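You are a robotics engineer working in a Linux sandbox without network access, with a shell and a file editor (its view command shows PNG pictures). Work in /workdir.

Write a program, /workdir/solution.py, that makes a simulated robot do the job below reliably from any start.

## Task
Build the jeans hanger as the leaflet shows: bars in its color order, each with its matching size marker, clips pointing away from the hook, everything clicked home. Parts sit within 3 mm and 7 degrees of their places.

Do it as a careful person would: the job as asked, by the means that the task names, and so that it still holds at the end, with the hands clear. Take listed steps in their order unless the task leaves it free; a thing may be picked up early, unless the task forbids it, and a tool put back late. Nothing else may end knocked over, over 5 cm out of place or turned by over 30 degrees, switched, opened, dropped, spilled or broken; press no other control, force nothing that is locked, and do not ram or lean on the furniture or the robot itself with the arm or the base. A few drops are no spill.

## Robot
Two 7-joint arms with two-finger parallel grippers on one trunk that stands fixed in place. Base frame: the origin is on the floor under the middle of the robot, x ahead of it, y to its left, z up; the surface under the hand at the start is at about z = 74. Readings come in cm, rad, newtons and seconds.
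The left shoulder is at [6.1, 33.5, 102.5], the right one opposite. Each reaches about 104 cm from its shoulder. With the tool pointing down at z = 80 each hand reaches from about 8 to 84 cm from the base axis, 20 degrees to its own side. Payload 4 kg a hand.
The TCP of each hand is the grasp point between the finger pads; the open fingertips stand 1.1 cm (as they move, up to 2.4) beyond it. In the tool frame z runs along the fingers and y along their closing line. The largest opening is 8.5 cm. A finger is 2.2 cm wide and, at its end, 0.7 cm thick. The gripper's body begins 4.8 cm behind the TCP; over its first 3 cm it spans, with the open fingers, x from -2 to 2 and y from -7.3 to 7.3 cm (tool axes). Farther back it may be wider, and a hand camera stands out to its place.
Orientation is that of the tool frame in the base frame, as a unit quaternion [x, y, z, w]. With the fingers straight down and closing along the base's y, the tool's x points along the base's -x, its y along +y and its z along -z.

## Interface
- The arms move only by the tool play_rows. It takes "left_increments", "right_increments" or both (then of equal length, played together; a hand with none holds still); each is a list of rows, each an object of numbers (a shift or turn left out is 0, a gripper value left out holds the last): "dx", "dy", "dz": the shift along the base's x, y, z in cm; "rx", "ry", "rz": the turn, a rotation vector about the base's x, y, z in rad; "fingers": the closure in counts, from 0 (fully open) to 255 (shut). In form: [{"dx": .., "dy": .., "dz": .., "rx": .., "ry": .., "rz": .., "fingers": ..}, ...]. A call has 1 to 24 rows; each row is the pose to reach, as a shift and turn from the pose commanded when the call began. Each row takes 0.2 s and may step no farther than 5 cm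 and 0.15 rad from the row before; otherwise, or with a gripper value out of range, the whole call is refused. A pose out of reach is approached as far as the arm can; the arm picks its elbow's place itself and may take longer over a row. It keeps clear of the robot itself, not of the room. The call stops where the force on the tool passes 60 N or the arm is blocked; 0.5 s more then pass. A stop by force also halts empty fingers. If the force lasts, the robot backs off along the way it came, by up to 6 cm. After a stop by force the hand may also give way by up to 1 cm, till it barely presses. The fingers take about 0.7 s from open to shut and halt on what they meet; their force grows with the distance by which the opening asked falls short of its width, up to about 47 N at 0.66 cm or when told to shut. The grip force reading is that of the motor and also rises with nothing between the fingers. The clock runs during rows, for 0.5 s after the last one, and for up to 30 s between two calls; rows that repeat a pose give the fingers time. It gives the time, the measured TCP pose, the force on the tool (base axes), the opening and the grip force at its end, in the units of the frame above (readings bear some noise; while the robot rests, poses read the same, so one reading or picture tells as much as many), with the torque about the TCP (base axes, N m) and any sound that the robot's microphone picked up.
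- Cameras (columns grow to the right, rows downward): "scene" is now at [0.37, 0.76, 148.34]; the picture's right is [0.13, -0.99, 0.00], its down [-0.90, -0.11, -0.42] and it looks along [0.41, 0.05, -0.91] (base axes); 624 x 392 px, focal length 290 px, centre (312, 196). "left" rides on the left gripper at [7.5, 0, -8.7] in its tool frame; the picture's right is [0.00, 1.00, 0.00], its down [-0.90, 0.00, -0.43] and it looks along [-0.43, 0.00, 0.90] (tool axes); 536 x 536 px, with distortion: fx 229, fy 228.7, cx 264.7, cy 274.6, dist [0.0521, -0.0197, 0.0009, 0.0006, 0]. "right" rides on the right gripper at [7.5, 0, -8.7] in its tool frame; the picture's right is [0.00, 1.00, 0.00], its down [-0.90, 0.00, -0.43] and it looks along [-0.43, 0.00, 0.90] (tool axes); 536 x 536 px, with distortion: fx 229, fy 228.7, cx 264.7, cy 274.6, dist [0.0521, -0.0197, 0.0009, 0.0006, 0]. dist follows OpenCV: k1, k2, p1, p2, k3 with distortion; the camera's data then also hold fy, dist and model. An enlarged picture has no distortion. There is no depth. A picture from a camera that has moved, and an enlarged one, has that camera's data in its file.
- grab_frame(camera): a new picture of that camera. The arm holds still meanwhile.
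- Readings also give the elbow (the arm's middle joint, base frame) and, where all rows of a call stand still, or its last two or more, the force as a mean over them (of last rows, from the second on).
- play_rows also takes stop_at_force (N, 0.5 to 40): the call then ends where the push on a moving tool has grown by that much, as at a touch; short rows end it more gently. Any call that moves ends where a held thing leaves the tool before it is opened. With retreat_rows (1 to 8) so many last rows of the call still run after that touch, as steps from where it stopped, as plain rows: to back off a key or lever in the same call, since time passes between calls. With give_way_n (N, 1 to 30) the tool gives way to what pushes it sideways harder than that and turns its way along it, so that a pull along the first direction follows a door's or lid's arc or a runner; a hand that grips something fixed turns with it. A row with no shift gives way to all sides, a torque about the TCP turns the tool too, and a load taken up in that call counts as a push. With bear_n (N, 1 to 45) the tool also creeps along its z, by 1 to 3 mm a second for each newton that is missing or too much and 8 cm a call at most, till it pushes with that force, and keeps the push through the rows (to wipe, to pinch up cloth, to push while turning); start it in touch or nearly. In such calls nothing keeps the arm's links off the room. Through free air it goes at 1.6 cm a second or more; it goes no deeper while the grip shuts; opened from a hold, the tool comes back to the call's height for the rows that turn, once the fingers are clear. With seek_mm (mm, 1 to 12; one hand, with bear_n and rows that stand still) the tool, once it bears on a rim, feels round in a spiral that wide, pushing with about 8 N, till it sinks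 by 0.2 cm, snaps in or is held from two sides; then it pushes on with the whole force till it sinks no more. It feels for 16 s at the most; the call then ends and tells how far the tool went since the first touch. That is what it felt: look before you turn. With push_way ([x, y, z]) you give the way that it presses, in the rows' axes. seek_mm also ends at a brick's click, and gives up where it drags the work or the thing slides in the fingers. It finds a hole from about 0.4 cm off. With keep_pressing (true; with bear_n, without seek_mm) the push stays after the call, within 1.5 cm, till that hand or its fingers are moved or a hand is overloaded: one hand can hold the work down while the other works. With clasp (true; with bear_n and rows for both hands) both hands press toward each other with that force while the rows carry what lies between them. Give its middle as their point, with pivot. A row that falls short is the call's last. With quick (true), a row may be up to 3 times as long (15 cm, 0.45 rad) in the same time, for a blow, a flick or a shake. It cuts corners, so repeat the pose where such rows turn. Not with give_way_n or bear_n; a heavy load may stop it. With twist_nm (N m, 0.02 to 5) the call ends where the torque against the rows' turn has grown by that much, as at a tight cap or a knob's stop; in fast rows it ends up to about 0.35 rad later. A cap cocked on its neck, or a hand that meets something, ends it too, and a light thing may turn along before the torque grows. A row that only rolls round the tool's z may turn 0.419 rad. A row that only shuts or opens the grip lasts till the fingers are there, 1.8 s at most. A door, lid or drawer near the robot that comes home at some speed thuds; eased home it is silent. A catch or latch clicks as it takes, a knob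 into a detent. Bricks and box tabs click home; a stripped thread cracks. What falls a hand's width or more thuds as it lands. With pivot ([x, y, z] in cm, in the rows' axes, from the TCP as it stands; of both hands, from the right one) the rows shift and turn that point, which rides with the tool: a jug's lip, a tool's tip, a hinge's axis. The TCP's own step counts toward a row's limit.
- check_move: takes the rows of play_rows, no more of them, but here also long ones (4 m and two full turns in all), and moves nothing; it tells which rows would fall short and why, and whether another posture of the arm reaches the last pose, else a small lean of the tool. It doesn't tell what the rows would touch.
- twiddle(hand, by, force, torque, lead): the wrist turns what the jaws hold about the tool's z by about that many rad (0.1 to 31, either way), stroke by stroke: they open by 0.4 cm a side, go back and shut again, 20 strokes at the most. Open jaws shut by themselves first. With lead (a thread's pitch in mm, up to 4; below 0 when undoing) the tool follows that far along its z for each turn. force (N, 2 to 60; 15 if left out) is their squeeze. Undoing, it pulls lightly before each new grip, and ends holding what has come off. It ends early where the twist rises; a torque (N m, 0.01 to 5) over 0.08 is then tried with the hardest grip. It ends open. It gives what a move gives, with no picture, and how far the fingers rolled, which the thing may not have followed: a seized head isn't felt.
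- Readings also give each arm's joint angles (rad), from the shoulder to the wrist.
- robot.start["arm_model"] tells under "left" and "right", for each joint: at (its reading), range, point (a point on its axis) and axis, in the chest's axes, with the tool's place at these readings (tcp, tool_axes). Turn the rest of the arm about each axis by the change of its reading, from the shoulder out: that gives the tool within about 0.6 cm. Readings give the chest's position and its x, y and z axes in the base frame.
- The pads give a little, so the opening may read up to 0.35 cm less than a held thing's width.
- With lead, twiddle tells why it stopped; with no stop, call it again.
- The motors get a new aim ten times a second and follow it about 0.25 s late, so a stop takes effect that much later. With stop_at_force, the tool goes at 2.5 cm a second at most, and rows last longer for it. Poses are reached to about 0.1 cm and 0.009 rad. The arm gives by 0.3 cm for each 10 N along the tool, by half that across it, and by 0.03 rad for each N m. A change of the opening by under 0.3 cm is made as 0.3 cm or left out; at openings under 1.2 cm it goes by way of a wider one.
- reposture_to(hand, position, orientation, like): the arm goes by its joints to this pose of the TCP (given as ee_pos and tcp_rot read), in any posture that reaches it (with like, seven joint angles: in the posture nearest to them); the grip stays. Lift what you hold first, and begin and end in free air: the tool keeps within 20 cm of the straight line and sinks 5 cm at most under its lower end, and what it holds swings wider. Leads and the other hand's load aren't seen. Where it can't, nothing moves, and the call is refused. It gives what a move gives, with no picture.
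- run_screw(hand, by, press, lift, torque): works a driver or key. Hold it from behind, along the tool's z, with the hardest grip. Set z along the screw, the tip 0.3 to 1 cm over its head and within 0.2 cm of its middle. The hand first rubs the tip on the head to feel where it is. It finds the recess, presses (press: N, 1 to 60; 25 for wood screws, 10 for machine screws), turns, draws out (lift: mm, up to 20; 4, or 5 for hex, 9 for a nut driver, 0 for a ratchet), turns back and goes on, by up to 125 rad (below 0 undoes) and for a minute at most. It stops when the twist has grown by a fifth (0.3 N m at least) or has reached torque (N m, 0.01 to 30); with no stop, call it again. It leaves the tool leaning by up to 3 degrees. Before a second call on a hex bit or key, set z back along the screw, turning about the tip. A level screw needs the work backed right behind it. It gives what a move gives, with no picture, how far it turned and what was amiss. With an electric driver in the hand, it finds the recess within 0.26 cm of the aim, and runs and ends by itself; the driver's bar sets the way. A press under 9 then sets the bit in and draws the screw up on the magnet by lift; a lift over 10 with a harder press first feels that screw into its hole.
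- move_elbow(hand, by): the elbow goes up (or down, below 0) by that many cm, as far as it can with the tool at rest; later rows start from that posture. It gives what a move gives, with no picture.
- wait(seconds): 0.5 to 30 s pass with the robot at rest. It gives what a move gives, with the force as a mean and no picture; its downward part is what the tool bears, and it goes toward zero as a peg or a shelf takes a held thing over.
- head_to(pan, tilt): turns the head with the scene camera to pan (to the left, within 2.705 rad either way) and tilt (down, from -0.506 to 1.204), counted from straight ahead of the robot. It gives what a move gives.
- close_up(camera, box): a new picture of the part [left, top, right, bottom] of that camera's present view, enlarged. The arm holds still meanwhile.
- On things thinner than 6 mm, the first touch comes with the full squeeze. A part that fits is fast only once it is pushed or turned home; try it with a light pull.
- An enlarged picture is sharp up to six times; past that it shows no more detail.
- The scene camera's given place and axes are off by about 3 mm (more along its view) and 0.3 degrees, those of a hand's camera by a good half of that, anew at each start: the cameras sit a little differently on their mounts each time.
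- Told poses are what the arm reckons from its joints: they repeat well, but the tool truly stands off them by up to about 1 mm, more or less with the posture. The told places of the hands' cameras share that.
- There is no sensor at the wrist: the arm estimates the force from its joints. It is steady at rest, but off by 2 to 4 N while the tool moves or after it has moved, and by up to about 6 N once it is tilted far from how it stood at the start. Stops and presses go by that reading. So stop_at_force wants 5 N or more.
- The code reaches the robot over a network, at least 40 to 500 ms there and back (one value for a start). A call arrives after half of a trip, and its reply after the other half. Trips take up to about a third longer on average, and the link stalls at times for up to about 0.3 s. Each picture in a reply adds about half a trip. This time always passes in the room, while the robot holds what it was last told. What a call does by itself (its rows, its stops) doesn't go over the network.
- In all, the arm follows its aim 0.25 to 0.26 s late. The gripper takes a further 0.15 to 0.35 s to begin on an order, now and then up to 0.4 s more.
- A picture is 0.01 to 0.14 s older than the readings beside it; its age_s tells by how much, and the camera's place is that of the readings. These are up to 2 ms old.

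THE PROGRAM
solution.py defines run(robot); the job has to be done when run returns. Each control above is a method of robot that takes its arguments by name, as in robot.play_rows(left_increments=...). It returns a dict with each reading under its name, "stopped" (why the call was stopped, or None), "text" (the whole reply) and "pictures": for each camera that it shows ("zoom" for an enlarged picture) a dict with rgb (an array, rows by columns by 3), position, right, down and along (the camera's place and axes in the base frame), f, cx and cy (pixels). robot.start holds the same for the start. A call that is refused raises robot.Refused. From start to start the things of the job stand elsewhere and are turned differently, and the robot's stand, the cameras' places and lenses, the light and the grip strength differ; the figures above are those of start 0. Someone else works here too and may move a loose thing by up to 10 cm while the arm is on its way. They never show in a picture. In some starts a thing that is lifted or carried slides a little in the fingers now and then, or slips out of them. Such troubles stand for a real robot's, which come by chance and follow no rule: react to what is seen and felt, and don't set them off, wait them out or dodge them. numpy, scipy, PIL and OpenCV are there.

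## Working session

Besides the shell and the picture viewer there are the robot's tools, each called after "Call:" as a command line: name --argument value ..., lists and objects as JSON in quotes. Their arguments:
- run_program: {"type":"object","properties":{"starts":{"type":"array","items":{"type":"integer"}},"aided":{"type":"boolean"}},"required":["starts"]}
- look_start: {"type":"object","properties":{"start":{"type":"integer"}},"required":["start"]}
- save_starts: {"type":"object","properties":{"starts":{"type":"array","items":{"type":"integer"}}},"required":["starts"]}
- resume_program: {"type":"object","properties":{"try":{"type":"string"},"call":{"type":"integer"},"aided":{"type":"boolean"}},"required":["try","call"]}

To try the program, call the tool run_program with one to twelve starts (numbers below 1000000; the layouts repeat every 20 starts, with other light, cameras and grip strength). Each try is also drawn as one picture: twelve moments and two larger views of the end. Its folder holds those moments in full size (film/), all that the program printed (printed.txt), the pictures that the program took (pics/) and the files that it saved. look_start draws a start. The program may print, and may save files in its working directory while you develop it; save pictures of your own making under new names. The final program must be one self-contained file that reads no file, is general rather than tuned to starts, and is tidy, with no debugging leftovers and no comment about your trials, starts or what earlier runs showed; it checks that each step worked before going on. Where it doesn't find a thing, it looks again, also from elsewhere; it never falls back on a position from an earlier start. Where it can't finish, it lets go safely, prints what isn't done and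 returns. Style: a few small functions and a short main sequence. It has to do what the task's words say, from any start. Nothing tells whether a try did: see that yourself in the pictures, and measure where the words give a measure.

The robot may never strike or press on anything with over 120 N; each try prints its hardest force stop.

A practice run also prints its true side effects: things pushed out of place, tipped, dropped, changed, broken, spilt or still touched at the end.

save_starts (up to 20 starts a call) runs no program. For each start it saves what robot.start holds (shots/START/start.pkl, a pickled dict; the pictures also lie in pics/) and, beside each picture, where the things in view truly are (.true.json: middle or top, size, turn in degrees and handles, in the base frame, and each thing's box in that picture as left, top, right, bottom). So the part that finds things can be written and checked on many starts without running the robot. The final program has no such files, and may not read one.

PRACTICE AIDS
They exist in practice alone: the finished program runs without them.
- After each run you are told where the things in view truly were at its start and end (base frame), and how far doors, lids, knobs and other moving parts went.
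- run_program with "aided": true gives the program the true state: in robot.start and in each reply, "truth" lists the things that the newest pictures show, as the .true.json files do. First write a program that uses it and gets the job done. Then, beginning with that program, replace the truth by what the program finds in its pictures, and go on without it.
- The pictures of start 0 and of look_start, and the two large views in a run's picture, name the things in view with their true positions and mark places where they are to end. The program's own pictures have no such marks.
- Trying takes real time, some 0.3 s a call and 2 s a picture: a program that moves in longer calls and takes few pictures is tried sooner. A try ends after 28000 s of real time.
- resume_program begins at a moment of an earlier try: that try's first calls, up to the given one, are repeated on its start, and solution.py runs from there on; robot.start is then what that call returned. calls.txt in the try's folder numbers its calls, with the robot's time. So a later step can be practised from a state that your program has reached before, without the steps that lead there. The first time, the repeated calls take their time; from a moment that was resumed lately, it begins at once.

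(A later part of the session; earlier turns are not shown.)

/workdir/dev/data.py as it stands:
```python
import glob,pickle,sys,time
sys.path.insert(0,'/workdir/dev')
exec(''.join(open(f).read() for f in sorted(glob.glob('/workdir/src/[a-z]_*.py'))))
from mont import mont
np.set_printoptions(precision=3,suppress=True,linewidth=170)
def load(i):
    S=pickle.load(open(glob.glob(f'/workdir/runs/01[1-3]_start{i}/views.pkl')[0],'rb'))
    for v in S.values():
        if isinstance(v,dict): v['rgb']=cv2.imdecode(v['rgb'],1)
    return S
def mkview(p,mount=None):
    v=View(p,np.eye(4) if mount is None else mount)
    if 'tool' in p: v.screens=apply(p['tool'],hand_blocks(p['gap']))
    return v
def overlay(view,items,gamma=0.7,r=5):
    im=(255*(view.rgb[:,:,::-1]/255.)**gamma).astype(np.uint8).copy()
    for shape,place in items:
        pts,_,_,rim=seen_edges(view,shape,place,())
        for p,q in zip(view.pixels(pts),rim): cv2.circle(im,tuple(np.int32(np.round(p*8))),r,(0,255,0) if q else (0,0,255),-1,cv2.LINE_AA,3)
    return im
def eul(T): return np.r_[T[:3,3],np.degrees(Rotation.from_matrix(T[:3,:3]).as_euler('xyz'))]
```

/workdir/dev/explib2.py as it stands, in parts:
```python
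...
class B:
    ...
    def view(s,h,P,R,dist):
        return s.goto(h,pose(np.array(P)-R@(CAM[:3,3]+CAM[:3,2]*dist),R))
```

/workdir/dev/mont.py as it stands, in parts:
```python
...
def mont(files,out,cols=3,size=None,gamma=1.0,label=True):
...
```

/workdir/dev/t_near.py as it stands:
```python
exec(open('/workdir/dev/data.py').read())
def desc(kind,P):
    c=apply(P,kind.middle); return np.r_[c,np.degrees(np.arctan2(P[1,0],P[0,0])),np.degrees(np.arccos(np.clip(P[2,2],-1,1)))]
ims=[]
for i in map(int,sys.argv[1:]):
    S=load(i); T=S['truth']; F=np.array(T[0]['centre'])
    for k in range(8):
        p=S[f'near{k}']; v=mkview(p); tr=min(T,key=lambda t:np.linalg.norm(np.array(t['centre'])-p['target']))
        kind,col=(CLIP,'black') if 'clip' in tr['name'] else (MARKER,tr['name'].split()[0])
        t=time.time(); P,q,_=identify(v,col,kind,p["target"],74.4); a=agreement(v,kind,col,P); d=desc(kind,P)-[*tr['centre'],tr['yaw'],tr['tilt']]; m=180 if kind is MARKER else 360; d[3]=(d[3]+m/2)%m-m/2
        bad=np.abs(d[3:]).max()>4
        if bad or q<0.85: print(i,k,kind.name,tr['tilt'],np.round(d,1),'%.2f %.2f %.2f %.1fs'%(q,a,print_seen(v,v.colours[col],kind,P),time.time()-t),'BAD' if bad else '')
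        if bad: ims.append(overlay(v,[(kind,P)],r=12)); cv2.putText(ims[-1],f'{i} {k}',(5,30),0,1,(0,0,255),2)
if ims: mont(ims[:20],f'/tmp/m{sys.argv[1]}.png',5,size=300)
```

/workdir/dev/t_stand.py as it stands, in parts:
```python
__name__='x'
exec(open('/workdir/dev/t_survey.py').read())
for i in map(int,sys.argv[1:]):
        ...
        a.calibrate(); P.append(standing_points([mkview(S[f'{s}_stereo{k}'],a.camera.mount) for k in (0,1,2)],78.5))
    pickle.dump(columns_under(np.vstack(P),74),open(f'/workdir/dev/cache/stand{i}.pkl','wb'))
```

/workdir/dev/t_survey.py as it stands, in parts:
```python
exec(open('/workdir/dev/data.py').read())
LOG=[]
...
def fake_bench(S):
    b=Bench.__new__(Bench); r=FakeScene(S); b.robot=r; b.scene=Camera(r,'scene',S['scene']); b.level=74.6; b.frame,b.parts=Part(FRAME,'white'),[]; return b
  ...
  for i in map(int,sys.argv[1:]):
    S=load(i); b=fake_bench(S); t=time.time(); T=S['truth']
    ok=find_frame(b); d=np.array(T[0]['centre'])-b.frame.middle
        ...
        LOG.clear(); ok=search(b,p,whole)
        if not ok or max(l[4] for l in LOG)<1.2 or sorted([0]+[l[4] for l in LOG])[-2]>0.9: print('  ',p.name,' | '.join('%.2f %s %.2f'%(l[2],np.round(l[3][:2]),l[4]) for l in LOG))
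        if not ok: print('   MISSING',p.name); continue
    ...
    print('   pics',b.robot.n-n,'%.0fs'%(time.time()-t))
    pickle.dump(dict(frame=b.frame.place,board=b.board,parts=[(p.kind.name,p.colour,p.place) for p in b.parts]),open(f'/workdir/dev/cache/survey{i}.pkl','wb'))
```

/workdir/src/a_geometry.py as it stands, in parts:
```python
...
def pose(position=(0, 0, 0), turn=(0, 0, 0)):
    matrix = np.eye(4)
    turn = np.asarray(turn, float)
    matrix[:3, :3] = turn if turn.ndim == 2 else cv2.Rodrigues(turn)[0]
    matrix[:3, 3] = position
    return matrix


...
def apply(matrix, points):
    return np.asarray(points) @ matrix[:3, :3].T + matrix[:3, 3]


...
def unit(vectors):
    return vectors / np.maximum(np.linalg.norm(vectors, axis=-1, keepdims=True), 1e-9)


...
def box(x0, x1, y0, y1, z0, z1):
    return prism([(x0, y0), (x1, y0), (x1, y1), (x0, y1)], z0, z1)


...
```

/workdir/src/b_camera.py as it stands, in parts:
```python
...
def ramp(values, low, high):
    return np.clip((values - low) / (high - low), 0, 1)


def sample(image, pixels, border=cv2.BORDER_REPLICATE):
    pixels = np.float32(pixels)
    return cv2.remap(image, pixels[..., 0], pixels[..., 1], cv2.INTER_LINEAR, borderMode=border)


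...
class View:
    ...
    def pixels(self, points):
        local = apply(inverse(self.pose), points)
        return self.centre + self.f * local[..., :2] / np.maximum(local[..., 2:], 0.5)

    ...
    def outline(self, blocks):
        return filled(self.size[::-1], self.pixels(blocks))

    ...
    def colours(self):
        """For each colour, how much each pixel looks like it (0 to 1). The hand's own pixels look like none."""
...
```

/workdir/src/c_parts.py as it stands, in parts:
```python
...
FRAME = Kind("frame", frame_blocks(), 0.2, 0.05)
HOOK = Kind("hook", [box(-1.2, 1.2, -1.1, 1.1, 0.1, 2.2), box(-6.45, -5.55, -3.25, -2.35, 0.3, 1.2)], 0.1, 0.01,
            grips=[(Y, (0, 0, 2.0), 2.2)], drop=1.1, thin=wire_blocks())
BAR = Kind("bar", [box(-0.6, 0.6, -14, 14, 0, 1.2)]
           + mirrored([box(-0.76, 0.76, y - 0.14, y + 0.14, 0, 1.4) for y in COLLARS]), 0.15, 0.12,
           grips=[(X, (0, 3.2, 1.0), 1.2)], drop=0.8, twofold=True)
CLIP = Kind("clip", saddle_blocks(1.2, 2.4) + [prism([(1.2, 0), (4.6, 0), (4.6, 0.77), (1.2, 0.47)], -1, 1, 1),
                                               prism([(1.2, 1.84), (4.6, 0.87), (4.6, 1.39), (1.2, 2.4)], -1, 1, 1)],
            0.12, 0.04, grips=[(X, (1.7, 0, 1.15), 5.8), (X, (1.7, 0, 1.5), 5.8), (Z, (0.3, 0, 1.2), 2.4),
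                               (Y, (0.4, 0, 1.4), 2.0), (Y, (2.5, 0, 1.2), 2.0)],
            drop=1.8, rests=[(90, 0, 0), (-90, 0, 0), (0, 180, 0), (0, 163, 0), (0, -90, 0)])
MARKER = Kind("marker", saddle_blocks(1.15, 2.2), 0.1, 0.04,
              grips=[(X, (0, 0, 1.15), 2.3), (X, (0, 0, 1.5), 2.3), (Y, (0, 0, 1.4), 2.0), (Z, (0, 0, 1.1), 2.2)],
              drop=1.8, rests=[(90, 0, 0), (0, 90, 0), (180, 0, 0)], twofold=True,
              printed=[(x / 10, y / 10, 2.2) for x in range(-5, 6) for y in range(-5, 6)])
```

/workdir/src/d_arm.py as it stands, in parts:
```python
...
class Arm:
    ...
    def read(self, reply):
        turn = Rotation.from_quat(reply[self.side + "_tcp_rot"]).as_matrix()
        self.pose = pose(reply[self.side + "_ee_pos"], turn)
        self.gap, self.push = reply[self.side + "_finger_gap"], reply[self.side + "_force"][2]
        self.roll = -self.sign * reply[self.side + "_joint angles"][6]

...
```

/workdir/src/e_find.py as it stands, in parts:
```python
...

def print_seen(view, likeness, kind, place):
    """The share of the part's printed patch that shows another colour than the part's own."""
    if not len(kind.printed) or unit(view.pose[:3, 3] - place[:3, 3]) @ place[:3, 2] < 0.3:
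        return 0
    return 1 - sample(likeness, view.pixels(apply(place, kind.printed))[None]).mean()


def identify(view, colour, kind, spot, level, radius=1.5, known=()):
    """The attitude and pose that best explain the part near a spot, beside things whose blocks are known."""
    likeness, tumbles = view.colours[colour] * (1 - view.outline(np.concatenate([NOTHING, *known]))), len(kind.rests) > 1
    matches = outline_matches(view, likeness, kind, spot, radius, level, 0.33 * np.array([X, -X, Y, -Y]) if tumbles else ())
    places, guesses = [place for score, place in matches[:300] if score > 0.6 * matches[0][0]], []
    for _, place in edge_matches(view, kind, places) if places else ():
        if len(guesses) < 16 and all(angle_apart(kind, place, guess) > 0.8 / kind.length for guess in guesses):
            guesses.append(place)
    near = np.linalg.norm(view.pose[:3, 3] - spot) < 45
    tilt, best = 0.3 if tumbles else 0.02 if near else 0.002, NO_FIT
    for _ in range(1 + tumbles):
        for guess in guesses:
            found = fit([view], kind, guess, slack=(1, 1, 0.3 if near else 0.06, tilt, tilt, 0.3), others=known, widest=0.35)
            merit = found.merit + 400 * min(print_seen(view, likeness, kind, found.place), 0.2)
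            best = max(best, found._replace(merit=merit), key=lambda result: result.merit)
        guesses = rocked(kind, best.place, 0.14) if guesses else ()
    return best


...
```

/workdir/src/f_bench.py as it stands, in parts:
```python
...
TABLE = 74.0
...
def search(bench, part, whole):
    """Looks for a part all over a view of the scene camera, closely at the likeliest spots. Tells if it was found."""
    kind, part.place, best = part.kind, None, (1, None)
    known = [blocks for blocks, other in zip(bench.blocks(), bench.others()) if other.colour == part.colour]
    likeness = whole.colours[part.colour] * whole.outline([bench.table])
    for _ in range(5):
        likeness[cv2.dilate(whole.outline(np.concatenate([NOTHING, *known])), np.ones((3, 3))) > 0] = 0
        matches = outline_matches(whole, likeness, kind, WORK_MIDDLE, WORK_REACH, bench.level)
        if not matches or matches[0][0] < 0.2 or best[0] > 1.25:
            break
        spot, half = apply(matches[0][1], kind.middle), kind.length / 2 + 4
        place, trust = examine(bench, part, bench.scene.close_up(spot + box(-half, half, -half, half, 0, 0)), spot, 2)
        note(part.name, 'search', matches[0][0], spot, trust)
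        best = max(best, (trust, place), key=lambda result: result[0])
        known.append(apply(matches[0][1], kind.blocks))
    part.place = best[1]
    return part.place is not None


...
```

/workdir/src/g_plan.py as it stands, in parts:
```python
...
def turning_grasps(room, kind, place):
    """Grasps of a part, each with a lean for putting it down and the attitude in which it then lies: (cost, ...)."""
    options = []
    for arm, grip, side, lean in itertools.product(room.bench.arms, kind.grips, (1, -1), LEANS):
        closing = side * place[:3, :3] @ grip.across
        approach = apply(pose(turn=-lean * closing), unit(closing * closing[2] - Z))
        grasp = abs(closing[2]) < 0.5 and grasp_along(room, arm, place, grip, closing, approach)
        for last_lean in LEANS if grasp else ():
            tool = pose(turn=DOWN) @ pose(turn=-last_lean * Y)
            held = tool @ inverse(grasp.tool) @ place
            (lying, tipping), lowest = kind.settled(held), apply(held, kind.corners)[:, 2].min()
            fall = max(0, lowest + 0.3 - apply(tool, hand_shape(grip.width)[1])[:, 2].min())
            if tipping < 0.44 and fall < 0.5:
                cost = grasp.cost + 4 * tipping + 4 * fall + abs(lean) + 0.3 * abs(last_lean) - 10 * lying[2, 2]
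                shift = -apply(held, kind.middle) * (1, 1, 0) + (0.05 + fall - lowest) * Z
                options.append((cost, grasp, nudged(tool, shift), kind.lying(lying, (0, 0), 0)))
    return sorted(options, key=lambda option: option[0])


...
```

```bash
cd /workdir; python3 - <<'E'
s=open('src/g_plan.py').read()
s=s.replace("pose(turn=-lean * closing)","pose(turn=lean * closing)").replace("pose(turn=-last_lean * Y)","pose(turn=last_lean * Y)")
open('src/g_plan.py','w').write(s)
s=open('src/e_find.py').read()
a=s.index('def print_seen'); b=s.index('def identify')
s=s[:a]+'''def print_seen(view, kind, place):
    """How clearly the view shows print where the part has it, from 0 to 1."""
    if not len(kind.printed) or unit(view.pose[:3, 3] - place[:3, 3]) @ place[:3, 2] < 0.3:
        return 0
    tones = sample(view.tone, view.pixels(apply(place, kind.printed))[None]).sum(-1)
    return ramp(tones.std() / tones.mean(), 0.02, 0.09)


'''+s[b:]
s=s.replace("400 * min(print_seen(view, likeness, kind, found.place), 0.2)","80 * print_seen(view, kind, found.place)")
open('src/e_find.py','w').write(s)
s=open('src/f_bench.py').read()
s=s.replace('''    likeness = whole.colours[part.colour] * whole.outline([bench.table])
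    for _ in range(5):''','''    tall = bench.standing[bench.standing[:, 2] > TABLE + 2.5, None] + box(-0.6, 0.6, -0.6, 0.6, -0.6, 0.6)
    likeness = whole.colours[part.colour] * whole.outline([bench.table]) * (1 - whole.outline(tall))
    for _ in range(6):''').replace("matches[0][0] < 0.2 or","matches[0][0] < 0.13 or")
open('src/f_bench.py','w').write(s)
s=open('dev/t_survey.py').read()
s=s.replace("S=load(i); b=fake_bench(S); t=time.time()","S=load(i); b=fake_bench(S); b.standing=pickle.load(open(f'/workdir/dev/cache/stand{i}.pkl','rb')); t=time.time()").replace("print('  ',p.name,' | '","print('  ',i,p.name,' | '")
open('dev/t_survey.py','w').write(s)
s=open('dev/t_near.py').read()
s=s.replace("print_seen(v,v.colours[col],kind,P)","print_seen(v,kind,P)")
open('dev/t_near.py','w').write(s)
E
export OMP_NUM_THREADS=1; ( (python3 dev/t_survey.py 0 1 2 3 4 5 6 7 8 9) > /tmp/a.txt 2>&1 &  (python3 dev/t_survey.py 10 11 12 13 14 15 16 17 18 19) > /tmp/b.txt 2>&1; wait); cat /tmp/a.txt /tmp/b.txt | grep -v "pics\|True"
cat > /tmp/v.py <<'E'
exec(open('/workdir/dev/data.py').read())
ims=[]
for i in range(20):
    P=pickle.load(open(f'/workdir/dev/cache/stand{i}.pkl','rb')); s=pickle.load(open(f'/workdir/dev/cache/survey{i}.pkl','rb'))
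    G=np.zeros((240,390,3),np.uint8); K={k.name:k for k in (HOOK,BAR,CLIP,MARKER)}
    px=lambda p:np.int32(np.c_[(65-p[:,1])*3,(95-p[:,0])*3])
    for p in P[np.argsort(P[:,2])]:
        c=cv2.applyColorMap(np.uint8([[min((p[2]-72)*8,255)]]),cv2.COLORMAP_JET)[0,0].tolist(); q=px(p[None])[0]; cv2.rectangle(G,tuple(q-1),tuple(q+1),c,-1)
    for k,c,pl in s['parts']+[('frame','',s['frame'])]:
        if pl is not None:
            for q in px(apply(pl,K.get(k,FRAME).cloud)): cv2.circle(G,tuple(q),0,(255,255,255),-1)
    cv2.putText(G,str(i),(3,230),0,.6,(0,255,255)); ims.append(G)
mont(ims,'/tmp/m.png',5)
E
python3 /tmp/v.py
```

```text
   0 yellow marker 0.65 [ 50. -50.] 1.03 | 0.63 [ 27. -11.] 1.79
   1 yellow marker 0.67 [ 56. -50.] 0.94 | 0.64 [ 32. -14.] 1.78
   3 black clip 0.49 [ 21. -26.] 1.10 | 0.49 [ 53. -28.] 1.57
   3 black clip 0.49 [ 21. -26.] 1.10 | 0.47 [ 46. -32.] 1.53
   3 black clip 0.49 [ 21. -26.] 1.10 | 0.45 [ 39. -16.] 1.53
   3 black clip 0.49 [ 21. -26.] 1.10 | 0.30 [50. 63.] 0.57 | 0.29 [ 57. -42.] 0.90 | 0.25 [29. 27.] 0.91 | 0.24 [ 57. -32.] 0.59 | 0.20 [ 54. -34.] 0.45
   8 yellow marker 0.59 [ 55. -40.] 0.72 | 0.59 [ 55. -34.] 0.97 | 0.53 [31. 14.] 1.71
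   17 black clip 0.40 [ 32. -14.] 1.08 | 0.31 [59. 54.] 0.60 | 0.30 [57. 58.] 0.51 | 0.28 [ 68. -42.] 0.59 | 0.26 [ 64. -48.] 0.63 | 0.24 [38. 17.] 0.75
Still running in the background as job /tmp/bash_jobs.1000/bb7cb291fcf6 (pid 3932).
```

View /tmp/m.png

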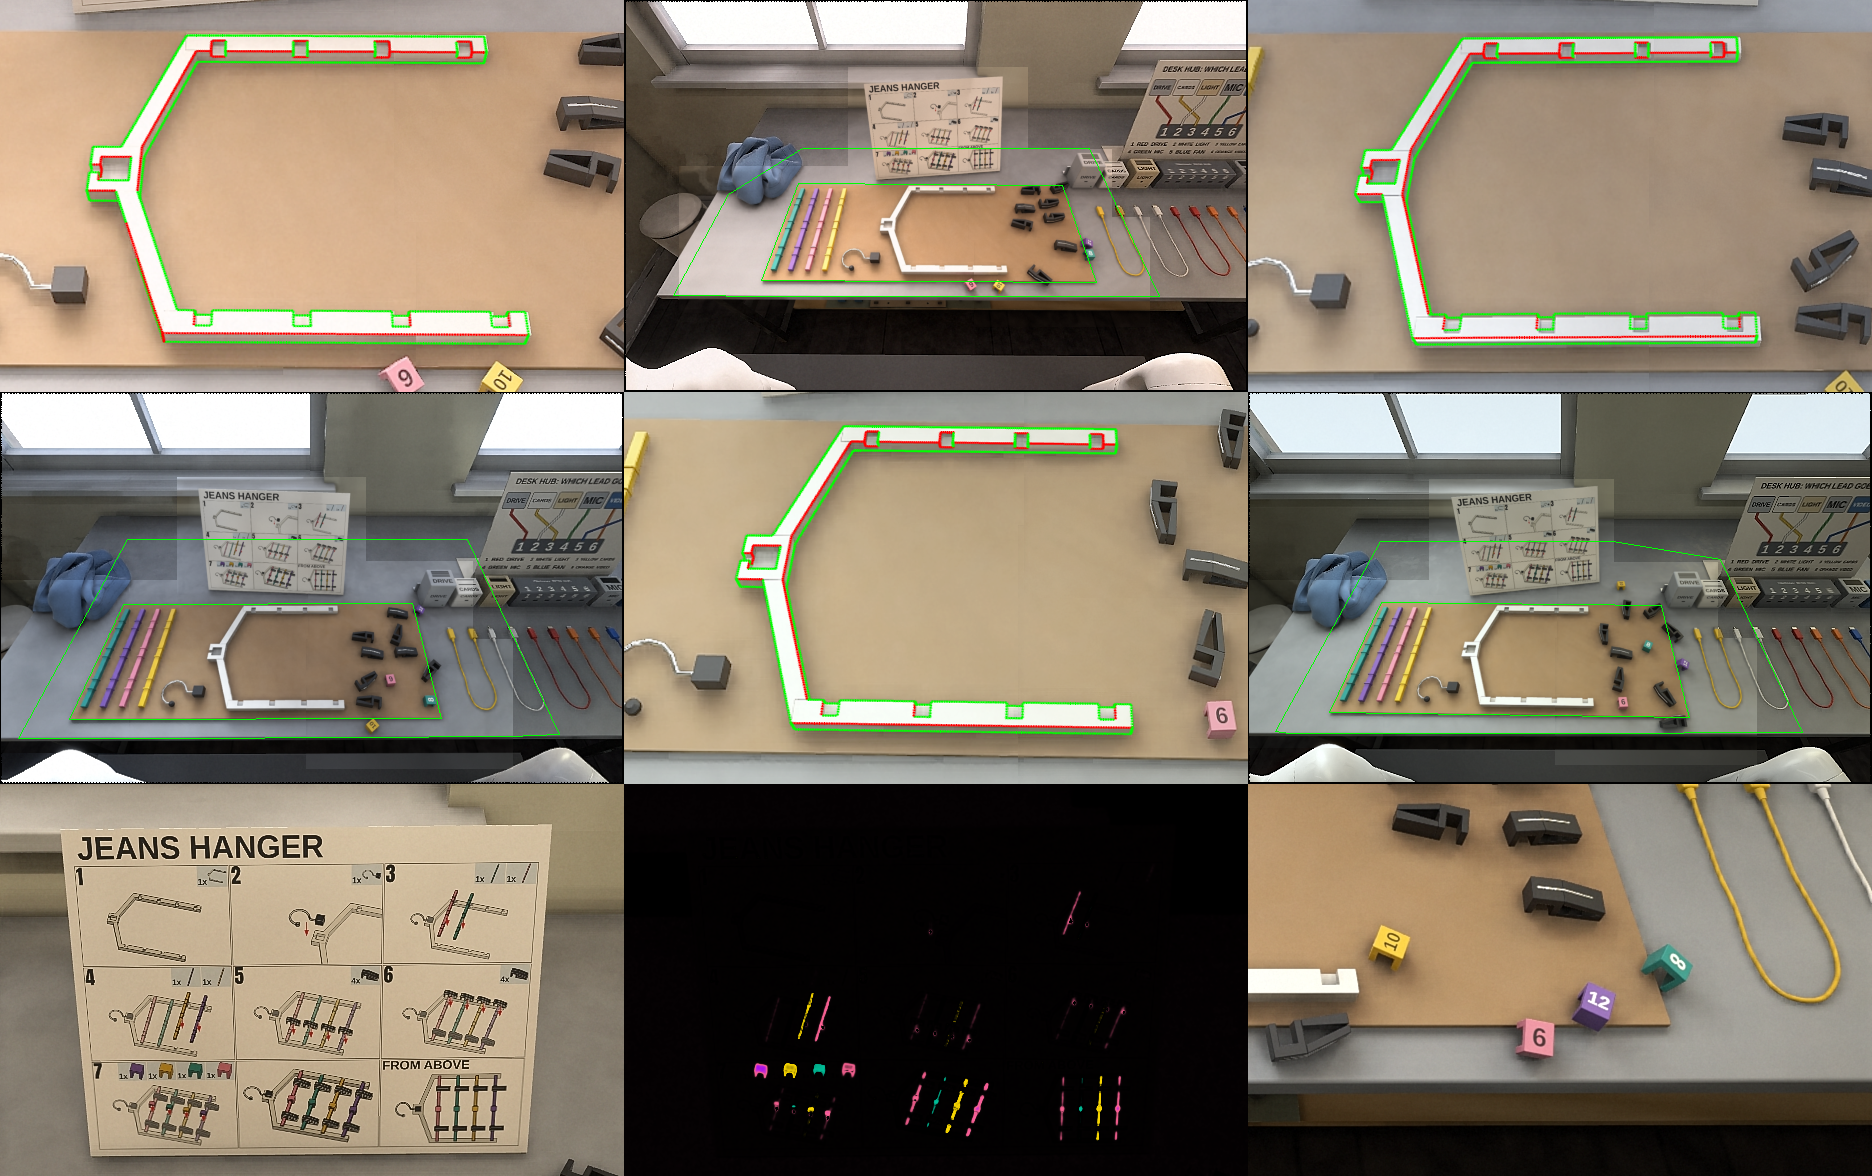

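```bash
sleep 45; cat /tmp/bash_jobs.1000/bb7cb291fcf6/rc /tmp/bash_jobs.1000/bb7cb291fcf6/stderr; cd /workdir; python3 -c "
import pickle
print([len(pickle.load(open(f'dev/cache/stand{i}.pkl','rb'))) for i in range(20)])"
```

```text
[9845, 9179, 7588, 9567, 9768, 7923, 9025, 8661, 9529, 10646, 9611, 9135, 9048, 9849, 8897, 8490, 6869, 9501, 9724, 9223]cat: /tmp/bash_jobs.1000/bb7cb291fcf6/rc: No such file or directory
```

View /tmp/m.png

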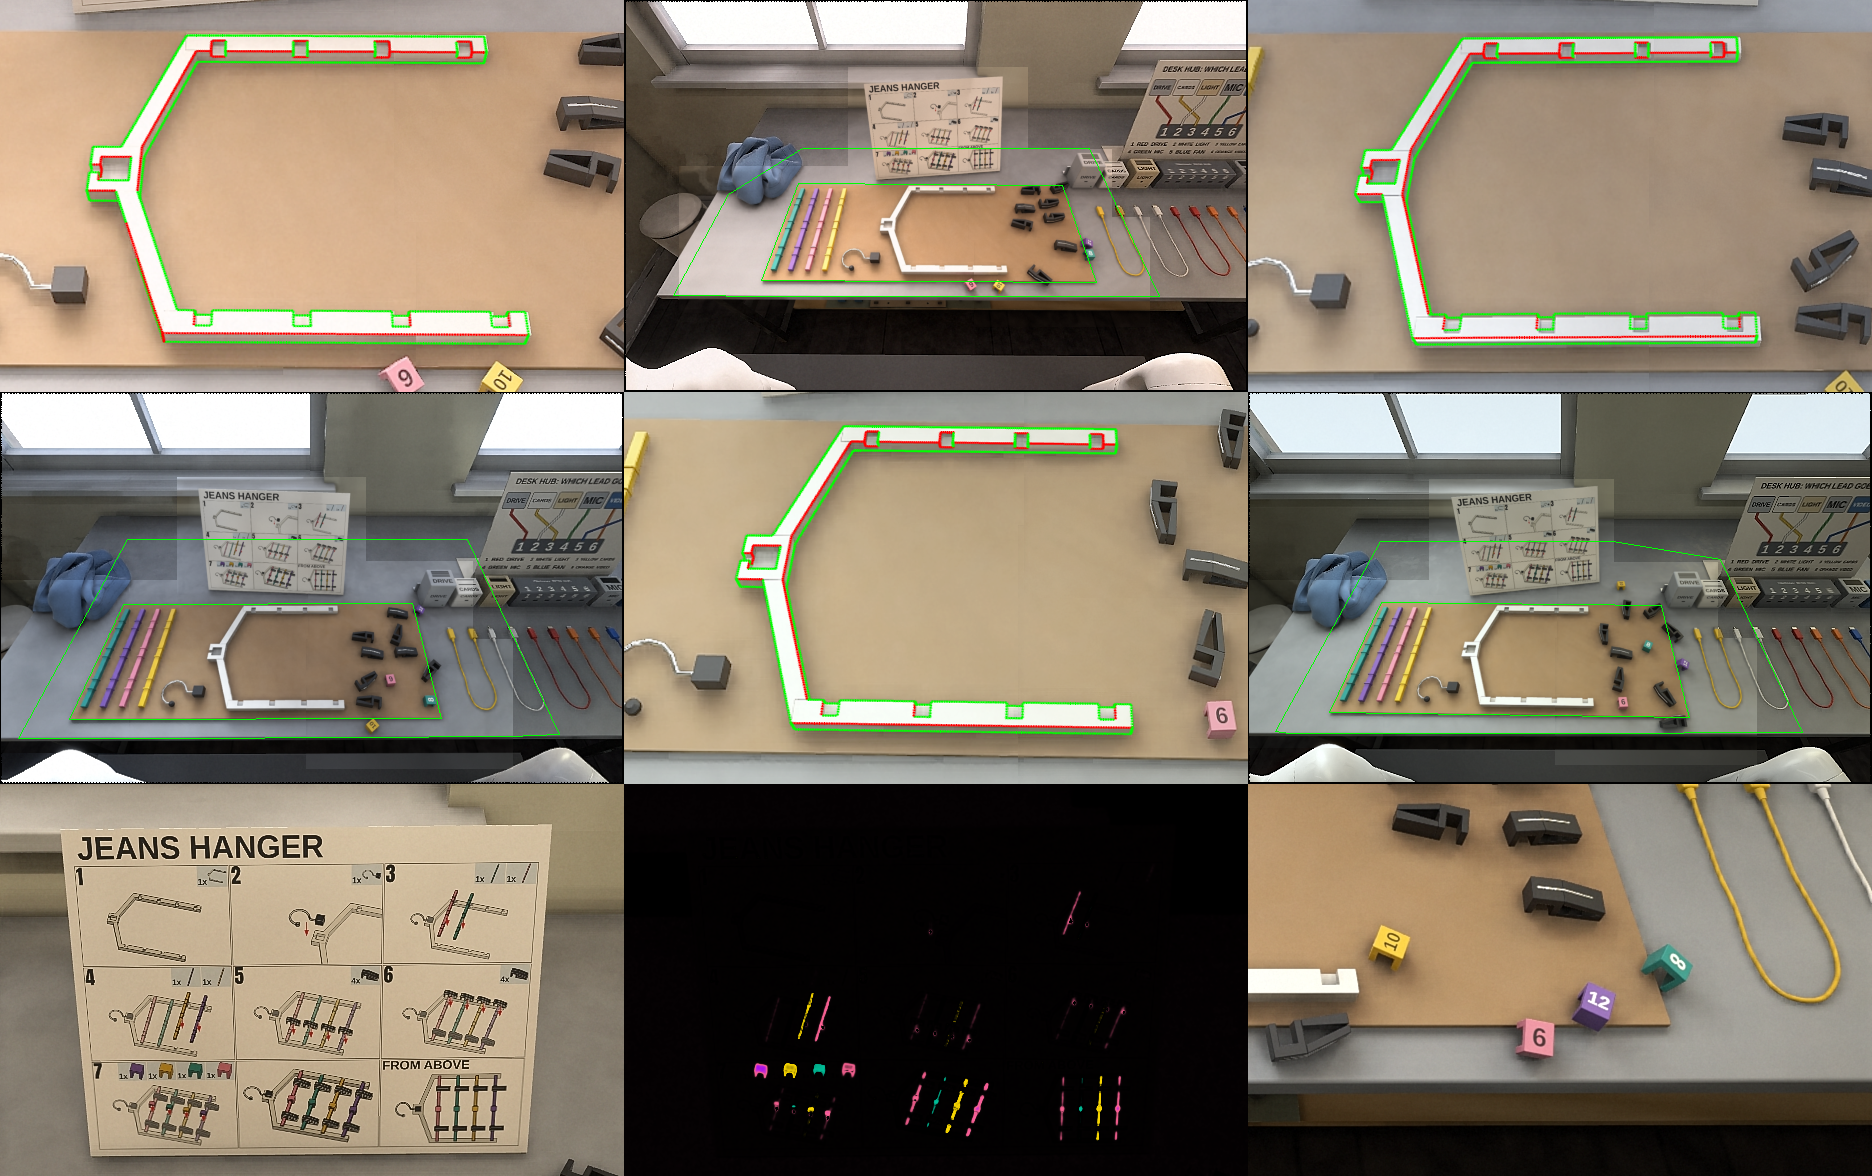

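```bash
kill -- -$(cat /tmp/bash_jobs.1000/bb7cb291fcf6/pid); cd /workdir; rm /tmp/m.png; sed -i 's/c=cv2.applyColorMap(np.uint8(\[\[min((p\[2\]-72)\*8,255)\]\]),cv2.COLORMAP_JET)\[0,0\].tolist()/c=LUT[int(min((p[2]-72)*8,255))].tolist()/; s/^ims=\[\]/ims=[]; LUT=cv2.applyColorMap(np.arange(256,dtype=np.uint8)[None],cv2.COLORMAP_JET)[0]/' /tmp/v.py; time python3 /tmp/v.py; ls /tmp/m.png
```

```text
/tmp/m.png
real	0m3.627s
user	0m3.836s
sys	0m0.079s
```

View /tmp/m.png

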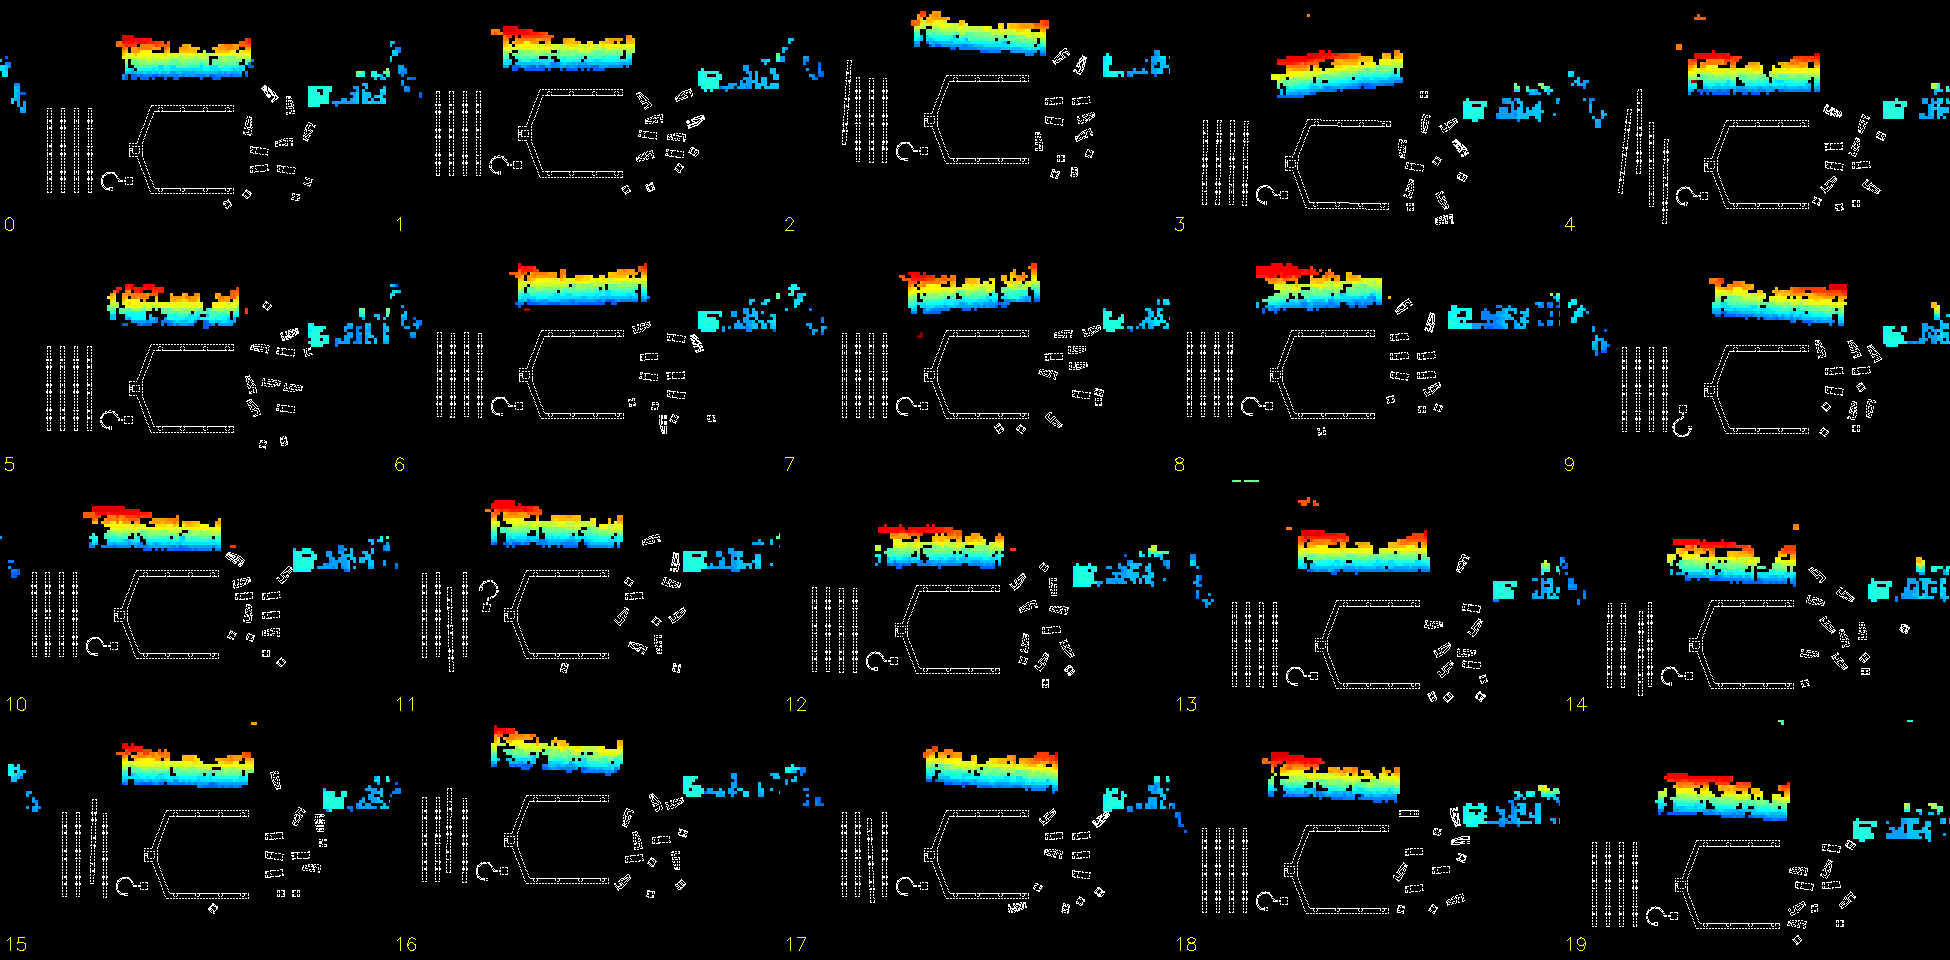

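```bash
cd /workdir; cat dev/explib3.py | head -70; tail -32 dev/e6.py; grep -n "seek\|sank\|snap" runs/010_start*/printed.txt | cut -c1-420 | head -12
```

```text
def tip(g): return np.sqrt(5.75**2-(g/2-0.57)**2)-3.32
def counts(g): return float(np.interp(g,[0,1.11,2.51,4.51,5.83,8.53],[255,220,180,120,80,0]))
def fit(shape,place,views,reaches=(0.4,0.25,0.15,0.1,0.07),sig=(1,1,1,0.3,0.3,0.3),others=()):
    p0=place; S=np.array(sig,float)**-2
    for reach in reaches:
        H=np.diag(S); g=-S*np.r_[place[:3,3]-p0[:3,3],turn_between(p0,place)]; n=0; good=0
        for v in views:
            pts,sl,off,w,keep=edge_terms(v,shape,place,reach,others)
            if not len(keep): continue
            J=np.hstack([sl,np.cross(pts-place[:3,3],sl)]); w=w/20
            H=H+J.T@(J*w[:,None]); g=g+J.T@(w*off); n+=len(w); good+=np.sum((np.abs(off)<0.04*v.scale(pts.mean(0)))&(w>0.005))
        x=np.linalg.solve(H,g); place=nudged(place,x[:3],x[3:])
    return place,good/max(n,1)
def finger_blocks(g):
    t=tip(g); y=g/2
    return np.array(mirrored([box(-1.15,1.15,y-0.03,y+0.75,t-3.8,t+0.03),prism([(y,t-0.5),(y+1.4,t-0.5),(y+1.9,t-3.8),(y,t-3.8)],-0.8,0.8,0),prism([(y-0.1,t-3.7),(y+3.3,t-3.7),(7.3,-8),(0.5,-8)],-2,2,0)])+[box(-2,2,-4,4,-9,-4.7)])
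def draw(view,items,name):
    im=(255*(view.rgb[:,:,::-1]/255.)**0.7).astype(np.uint8).copy()
    for shape,place in items:
        keep,pts,_,_,rim=seen_edges(view,shape,place,())
        for p,r in zip(view.pixels(pts),rim): cv2.circle(im,tuple(np.int32(np.round(p*8))),6,(0,255,0) if r else (0,0,255),-1,cv2.LINE_AA,3)
    cv2.imwrite(name+'.png',im)
def eul(T): return np.r_[T[:3,3],np.degrees(Rotation.from_matrix(T[:3,:3]).as_euler('xyz'))]
MOUNT={'left':pose([-0.016,-0.175,0.422]),'right':pose([0,0.17,0])}
class C(B):
    n=0
    def look(s,h,P,half):
        v=View(s.zoom(h,P,half),MOUNT[h]); v.screens=apply(s.pose(h),finger_blocks(s.r[h+'_finger_gap'])); return v
    def save(s,v,items,tag):
        s.n+=1; draw(v,items,f'o{s.n:02d}_{tag}')
    def settle(s,h,goal,tol=0.04):
        rng=np.random.default_rng(1)
        for k in range(8):
            P=s.pose(h); e=goal[:3,3]-P[:3,3]; w=turn_between(P,goal)
            if np.linalg.norm(e[:2])<tol and np.linalg.norm(w)<0.004: break
            s.play(h,[nudged(s.aim[h],e*0.7,w*0.7)])
        print('settled',k,e,w)
    def steps(s,h,n,dz,limit=40):
        for i in range(n):
            s.play(h,[nudged(s.aim[h],[0,0,-dz])]); s.show(h,tag='  step')
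            if s.r['stopped'] or abs(s.r[h+'_force'][2])>limit: break
    def tr(s,name): return [(t['centre'],t['yaw'],t['tilt']) for t in s.r.get('truth',[]) if name in t['name']]
    b.goto('right',pose([35,-40,105],DOWN))
    Rf=Rz(-np.pi/2); frame=pose([45.06,4.39,74.62],Rf); hook=pose([34.54,22.0,74.62],Rf)
    G=pose([0,0,2.2-0.75+tip(2.2)],Rz(np.pi)@DOWN)
    b.goto(h,nudged(hook@G,[0,0,8]),fingers=counts(4)); b.goto(h,hook@G); b.grip(h,255); b.goto(h,nudged(hook@G,[0,0,4]))
    seat=frame@pose([-15.25,0,0.5]); b.goto(h,nudged(seat@G,[0,0,3.0])); b.goto(h,nudged(seat@G,[0.2,0.1,1.5]))
    touch(b,h,1.6); seek(b,h,40,3); print(b.tr('hook'),b.tr('frame')); release(b,h,4)
    for k,(y,off) in enumerate([(39.55,[0,0.2,0]),(48.55,[0.2,0,0])]):
        bar=pose([45.05,y,74.62],Rf); G=pose([0,0,0.2+tip(1.2)],Rz(-np.pi/2)@DOWN)
        b.goto(h,nudged(bar@G,[0,0,8]),fingers=counts(3.2)); b.goto(h,bar@G); b.grip(h,255); b.goto(h,nudged(bar@G,[0,0,5]))
        seat=frame@pose([POCKETS[k],0,0.8]); b.goto(h,nudged(seat@G,[0,0,4.2])); b.goto(h,nudged(seat@G,[0,0,1.8]))
        r=robot.close_up(camera=h,box=[0,0,536,536]); v=View(r['pictures']['zoom'],MOUNT[h]); v.screens=apply(b.pose(h),finger_blocks(1.2))
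        held,q=fit(BAR,b.pose(h)@inverse(G),[v]); frame,q2=fit(FRAME,frame,[v],sig=(.3,.3,.05,.002,.002,.01),others=[apply(held,BAR.blocks)])
        print('held',eul(held),q,'G',eul(inverse(held)@b.pose(h)),'frame',eul(frame),q2)
        G2=inverse(held)@b.pose(h); seat=frame@pose([POCKETS[k],0,0.8])
        b.goto(h,nudged(seat@G2,np.add(off,[0,0,1.1]))); touch(b,h,1.3); seek(b,h,40,3); print(b.tr('bar'),b.tr('frame')); release(b,h,3)
    b.goto(h,pose([38,42,95],DOWN)); h='right'
    jobs=[(CLIP,[38.74,-19.51],-83.8,0,-CLIP_SEAT,[0,0,0]),(CLIP,[45.09,-19.5],-98,1,-CLIP_SEAT,[0,0.17,0]),(CLIP,[38.64,-28.7],-98,0,CLIP_SEAT,[0.2,0,0]),(MARKER,[30.33,-17.28],-37.2,0,0,[0,0,0])]
    for shape,xy,yaw,k,y,off in jobs:
        part=pose([*xy,74.62],Rz(np.radians(yaw))); w=5.8 if shape is CLIP else 2.3
        G=pose([1.7 if shape is CLIP else 0,0,0.35+tip(w)],Rz(-np.pi/2)@DOWN)
        b.goto(h,nudged(part@G,[0,0,8]),fingers=counts(w+1.4)); b.goto(h,nudged(part@G,[0,0,3.5]))
        v=b.look(h,apply(part,[G[0,3],0,1.2]),4); part,q=fit(shape,part,[v]); print('part',eul(part),q)
        part=pose(part[:3,3],Rz(np.radians(eul(part)[5])))
        b.goto(h,part@G); b.grip(h,255); b.goto(h,nudged(part@G,[0,0,6]))
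        bar=frame@pose([POCKETS[k],0,0.8]); seat=bar@pose([0,y,-0.4]); b.goto(h,nudged(seat@G,[0,0,5.5])); b.goto(h,nudged(seat@G,[0,0,3.2]))
        v=b.look(h,apply(seat,[G[0,3],0,3]),4.2)
        held,q=fit(shape,b.pose(h)@inverse(G),[v]); br,q2=fit(BAR,bar,[v],sig=(.3,.3,.1,.002,.002,.003),others=[apply(held,shape.blocks)])
        print('held',eul(held),q,'G',eul(inverse(held)@b.pose(h)),'bar',eul(br),q2); b.save(v,[(shape,held),(BAR,br)],'held')
        G2=inverse(held)@b.pose(h); seat=br@pose([0,y,-0.4])
        b.goto(h,nudged(seat@G2,np.add(off,[0,0,2.1]))); print('seat z',(seat@G2)[2,3]); touch(b,h,2.3); seek(b,h,40,3)
        release(b,h,w+0.7,4); v=b.look(h,apply(seat,[G[0,3],0,1]),4.2); held,q=fit(shape,seat,[v],others=[apply(br,BAR.blocks)]); print('in frame',eul(inverse(frame)@held),q); b.save(v,[(shape,held)],'done')
        print(b.tr('clip'),b.tr('marker'),b.tr('frame')); b.goto(h,nudged(b.aim[h],[0,0,4]))
```

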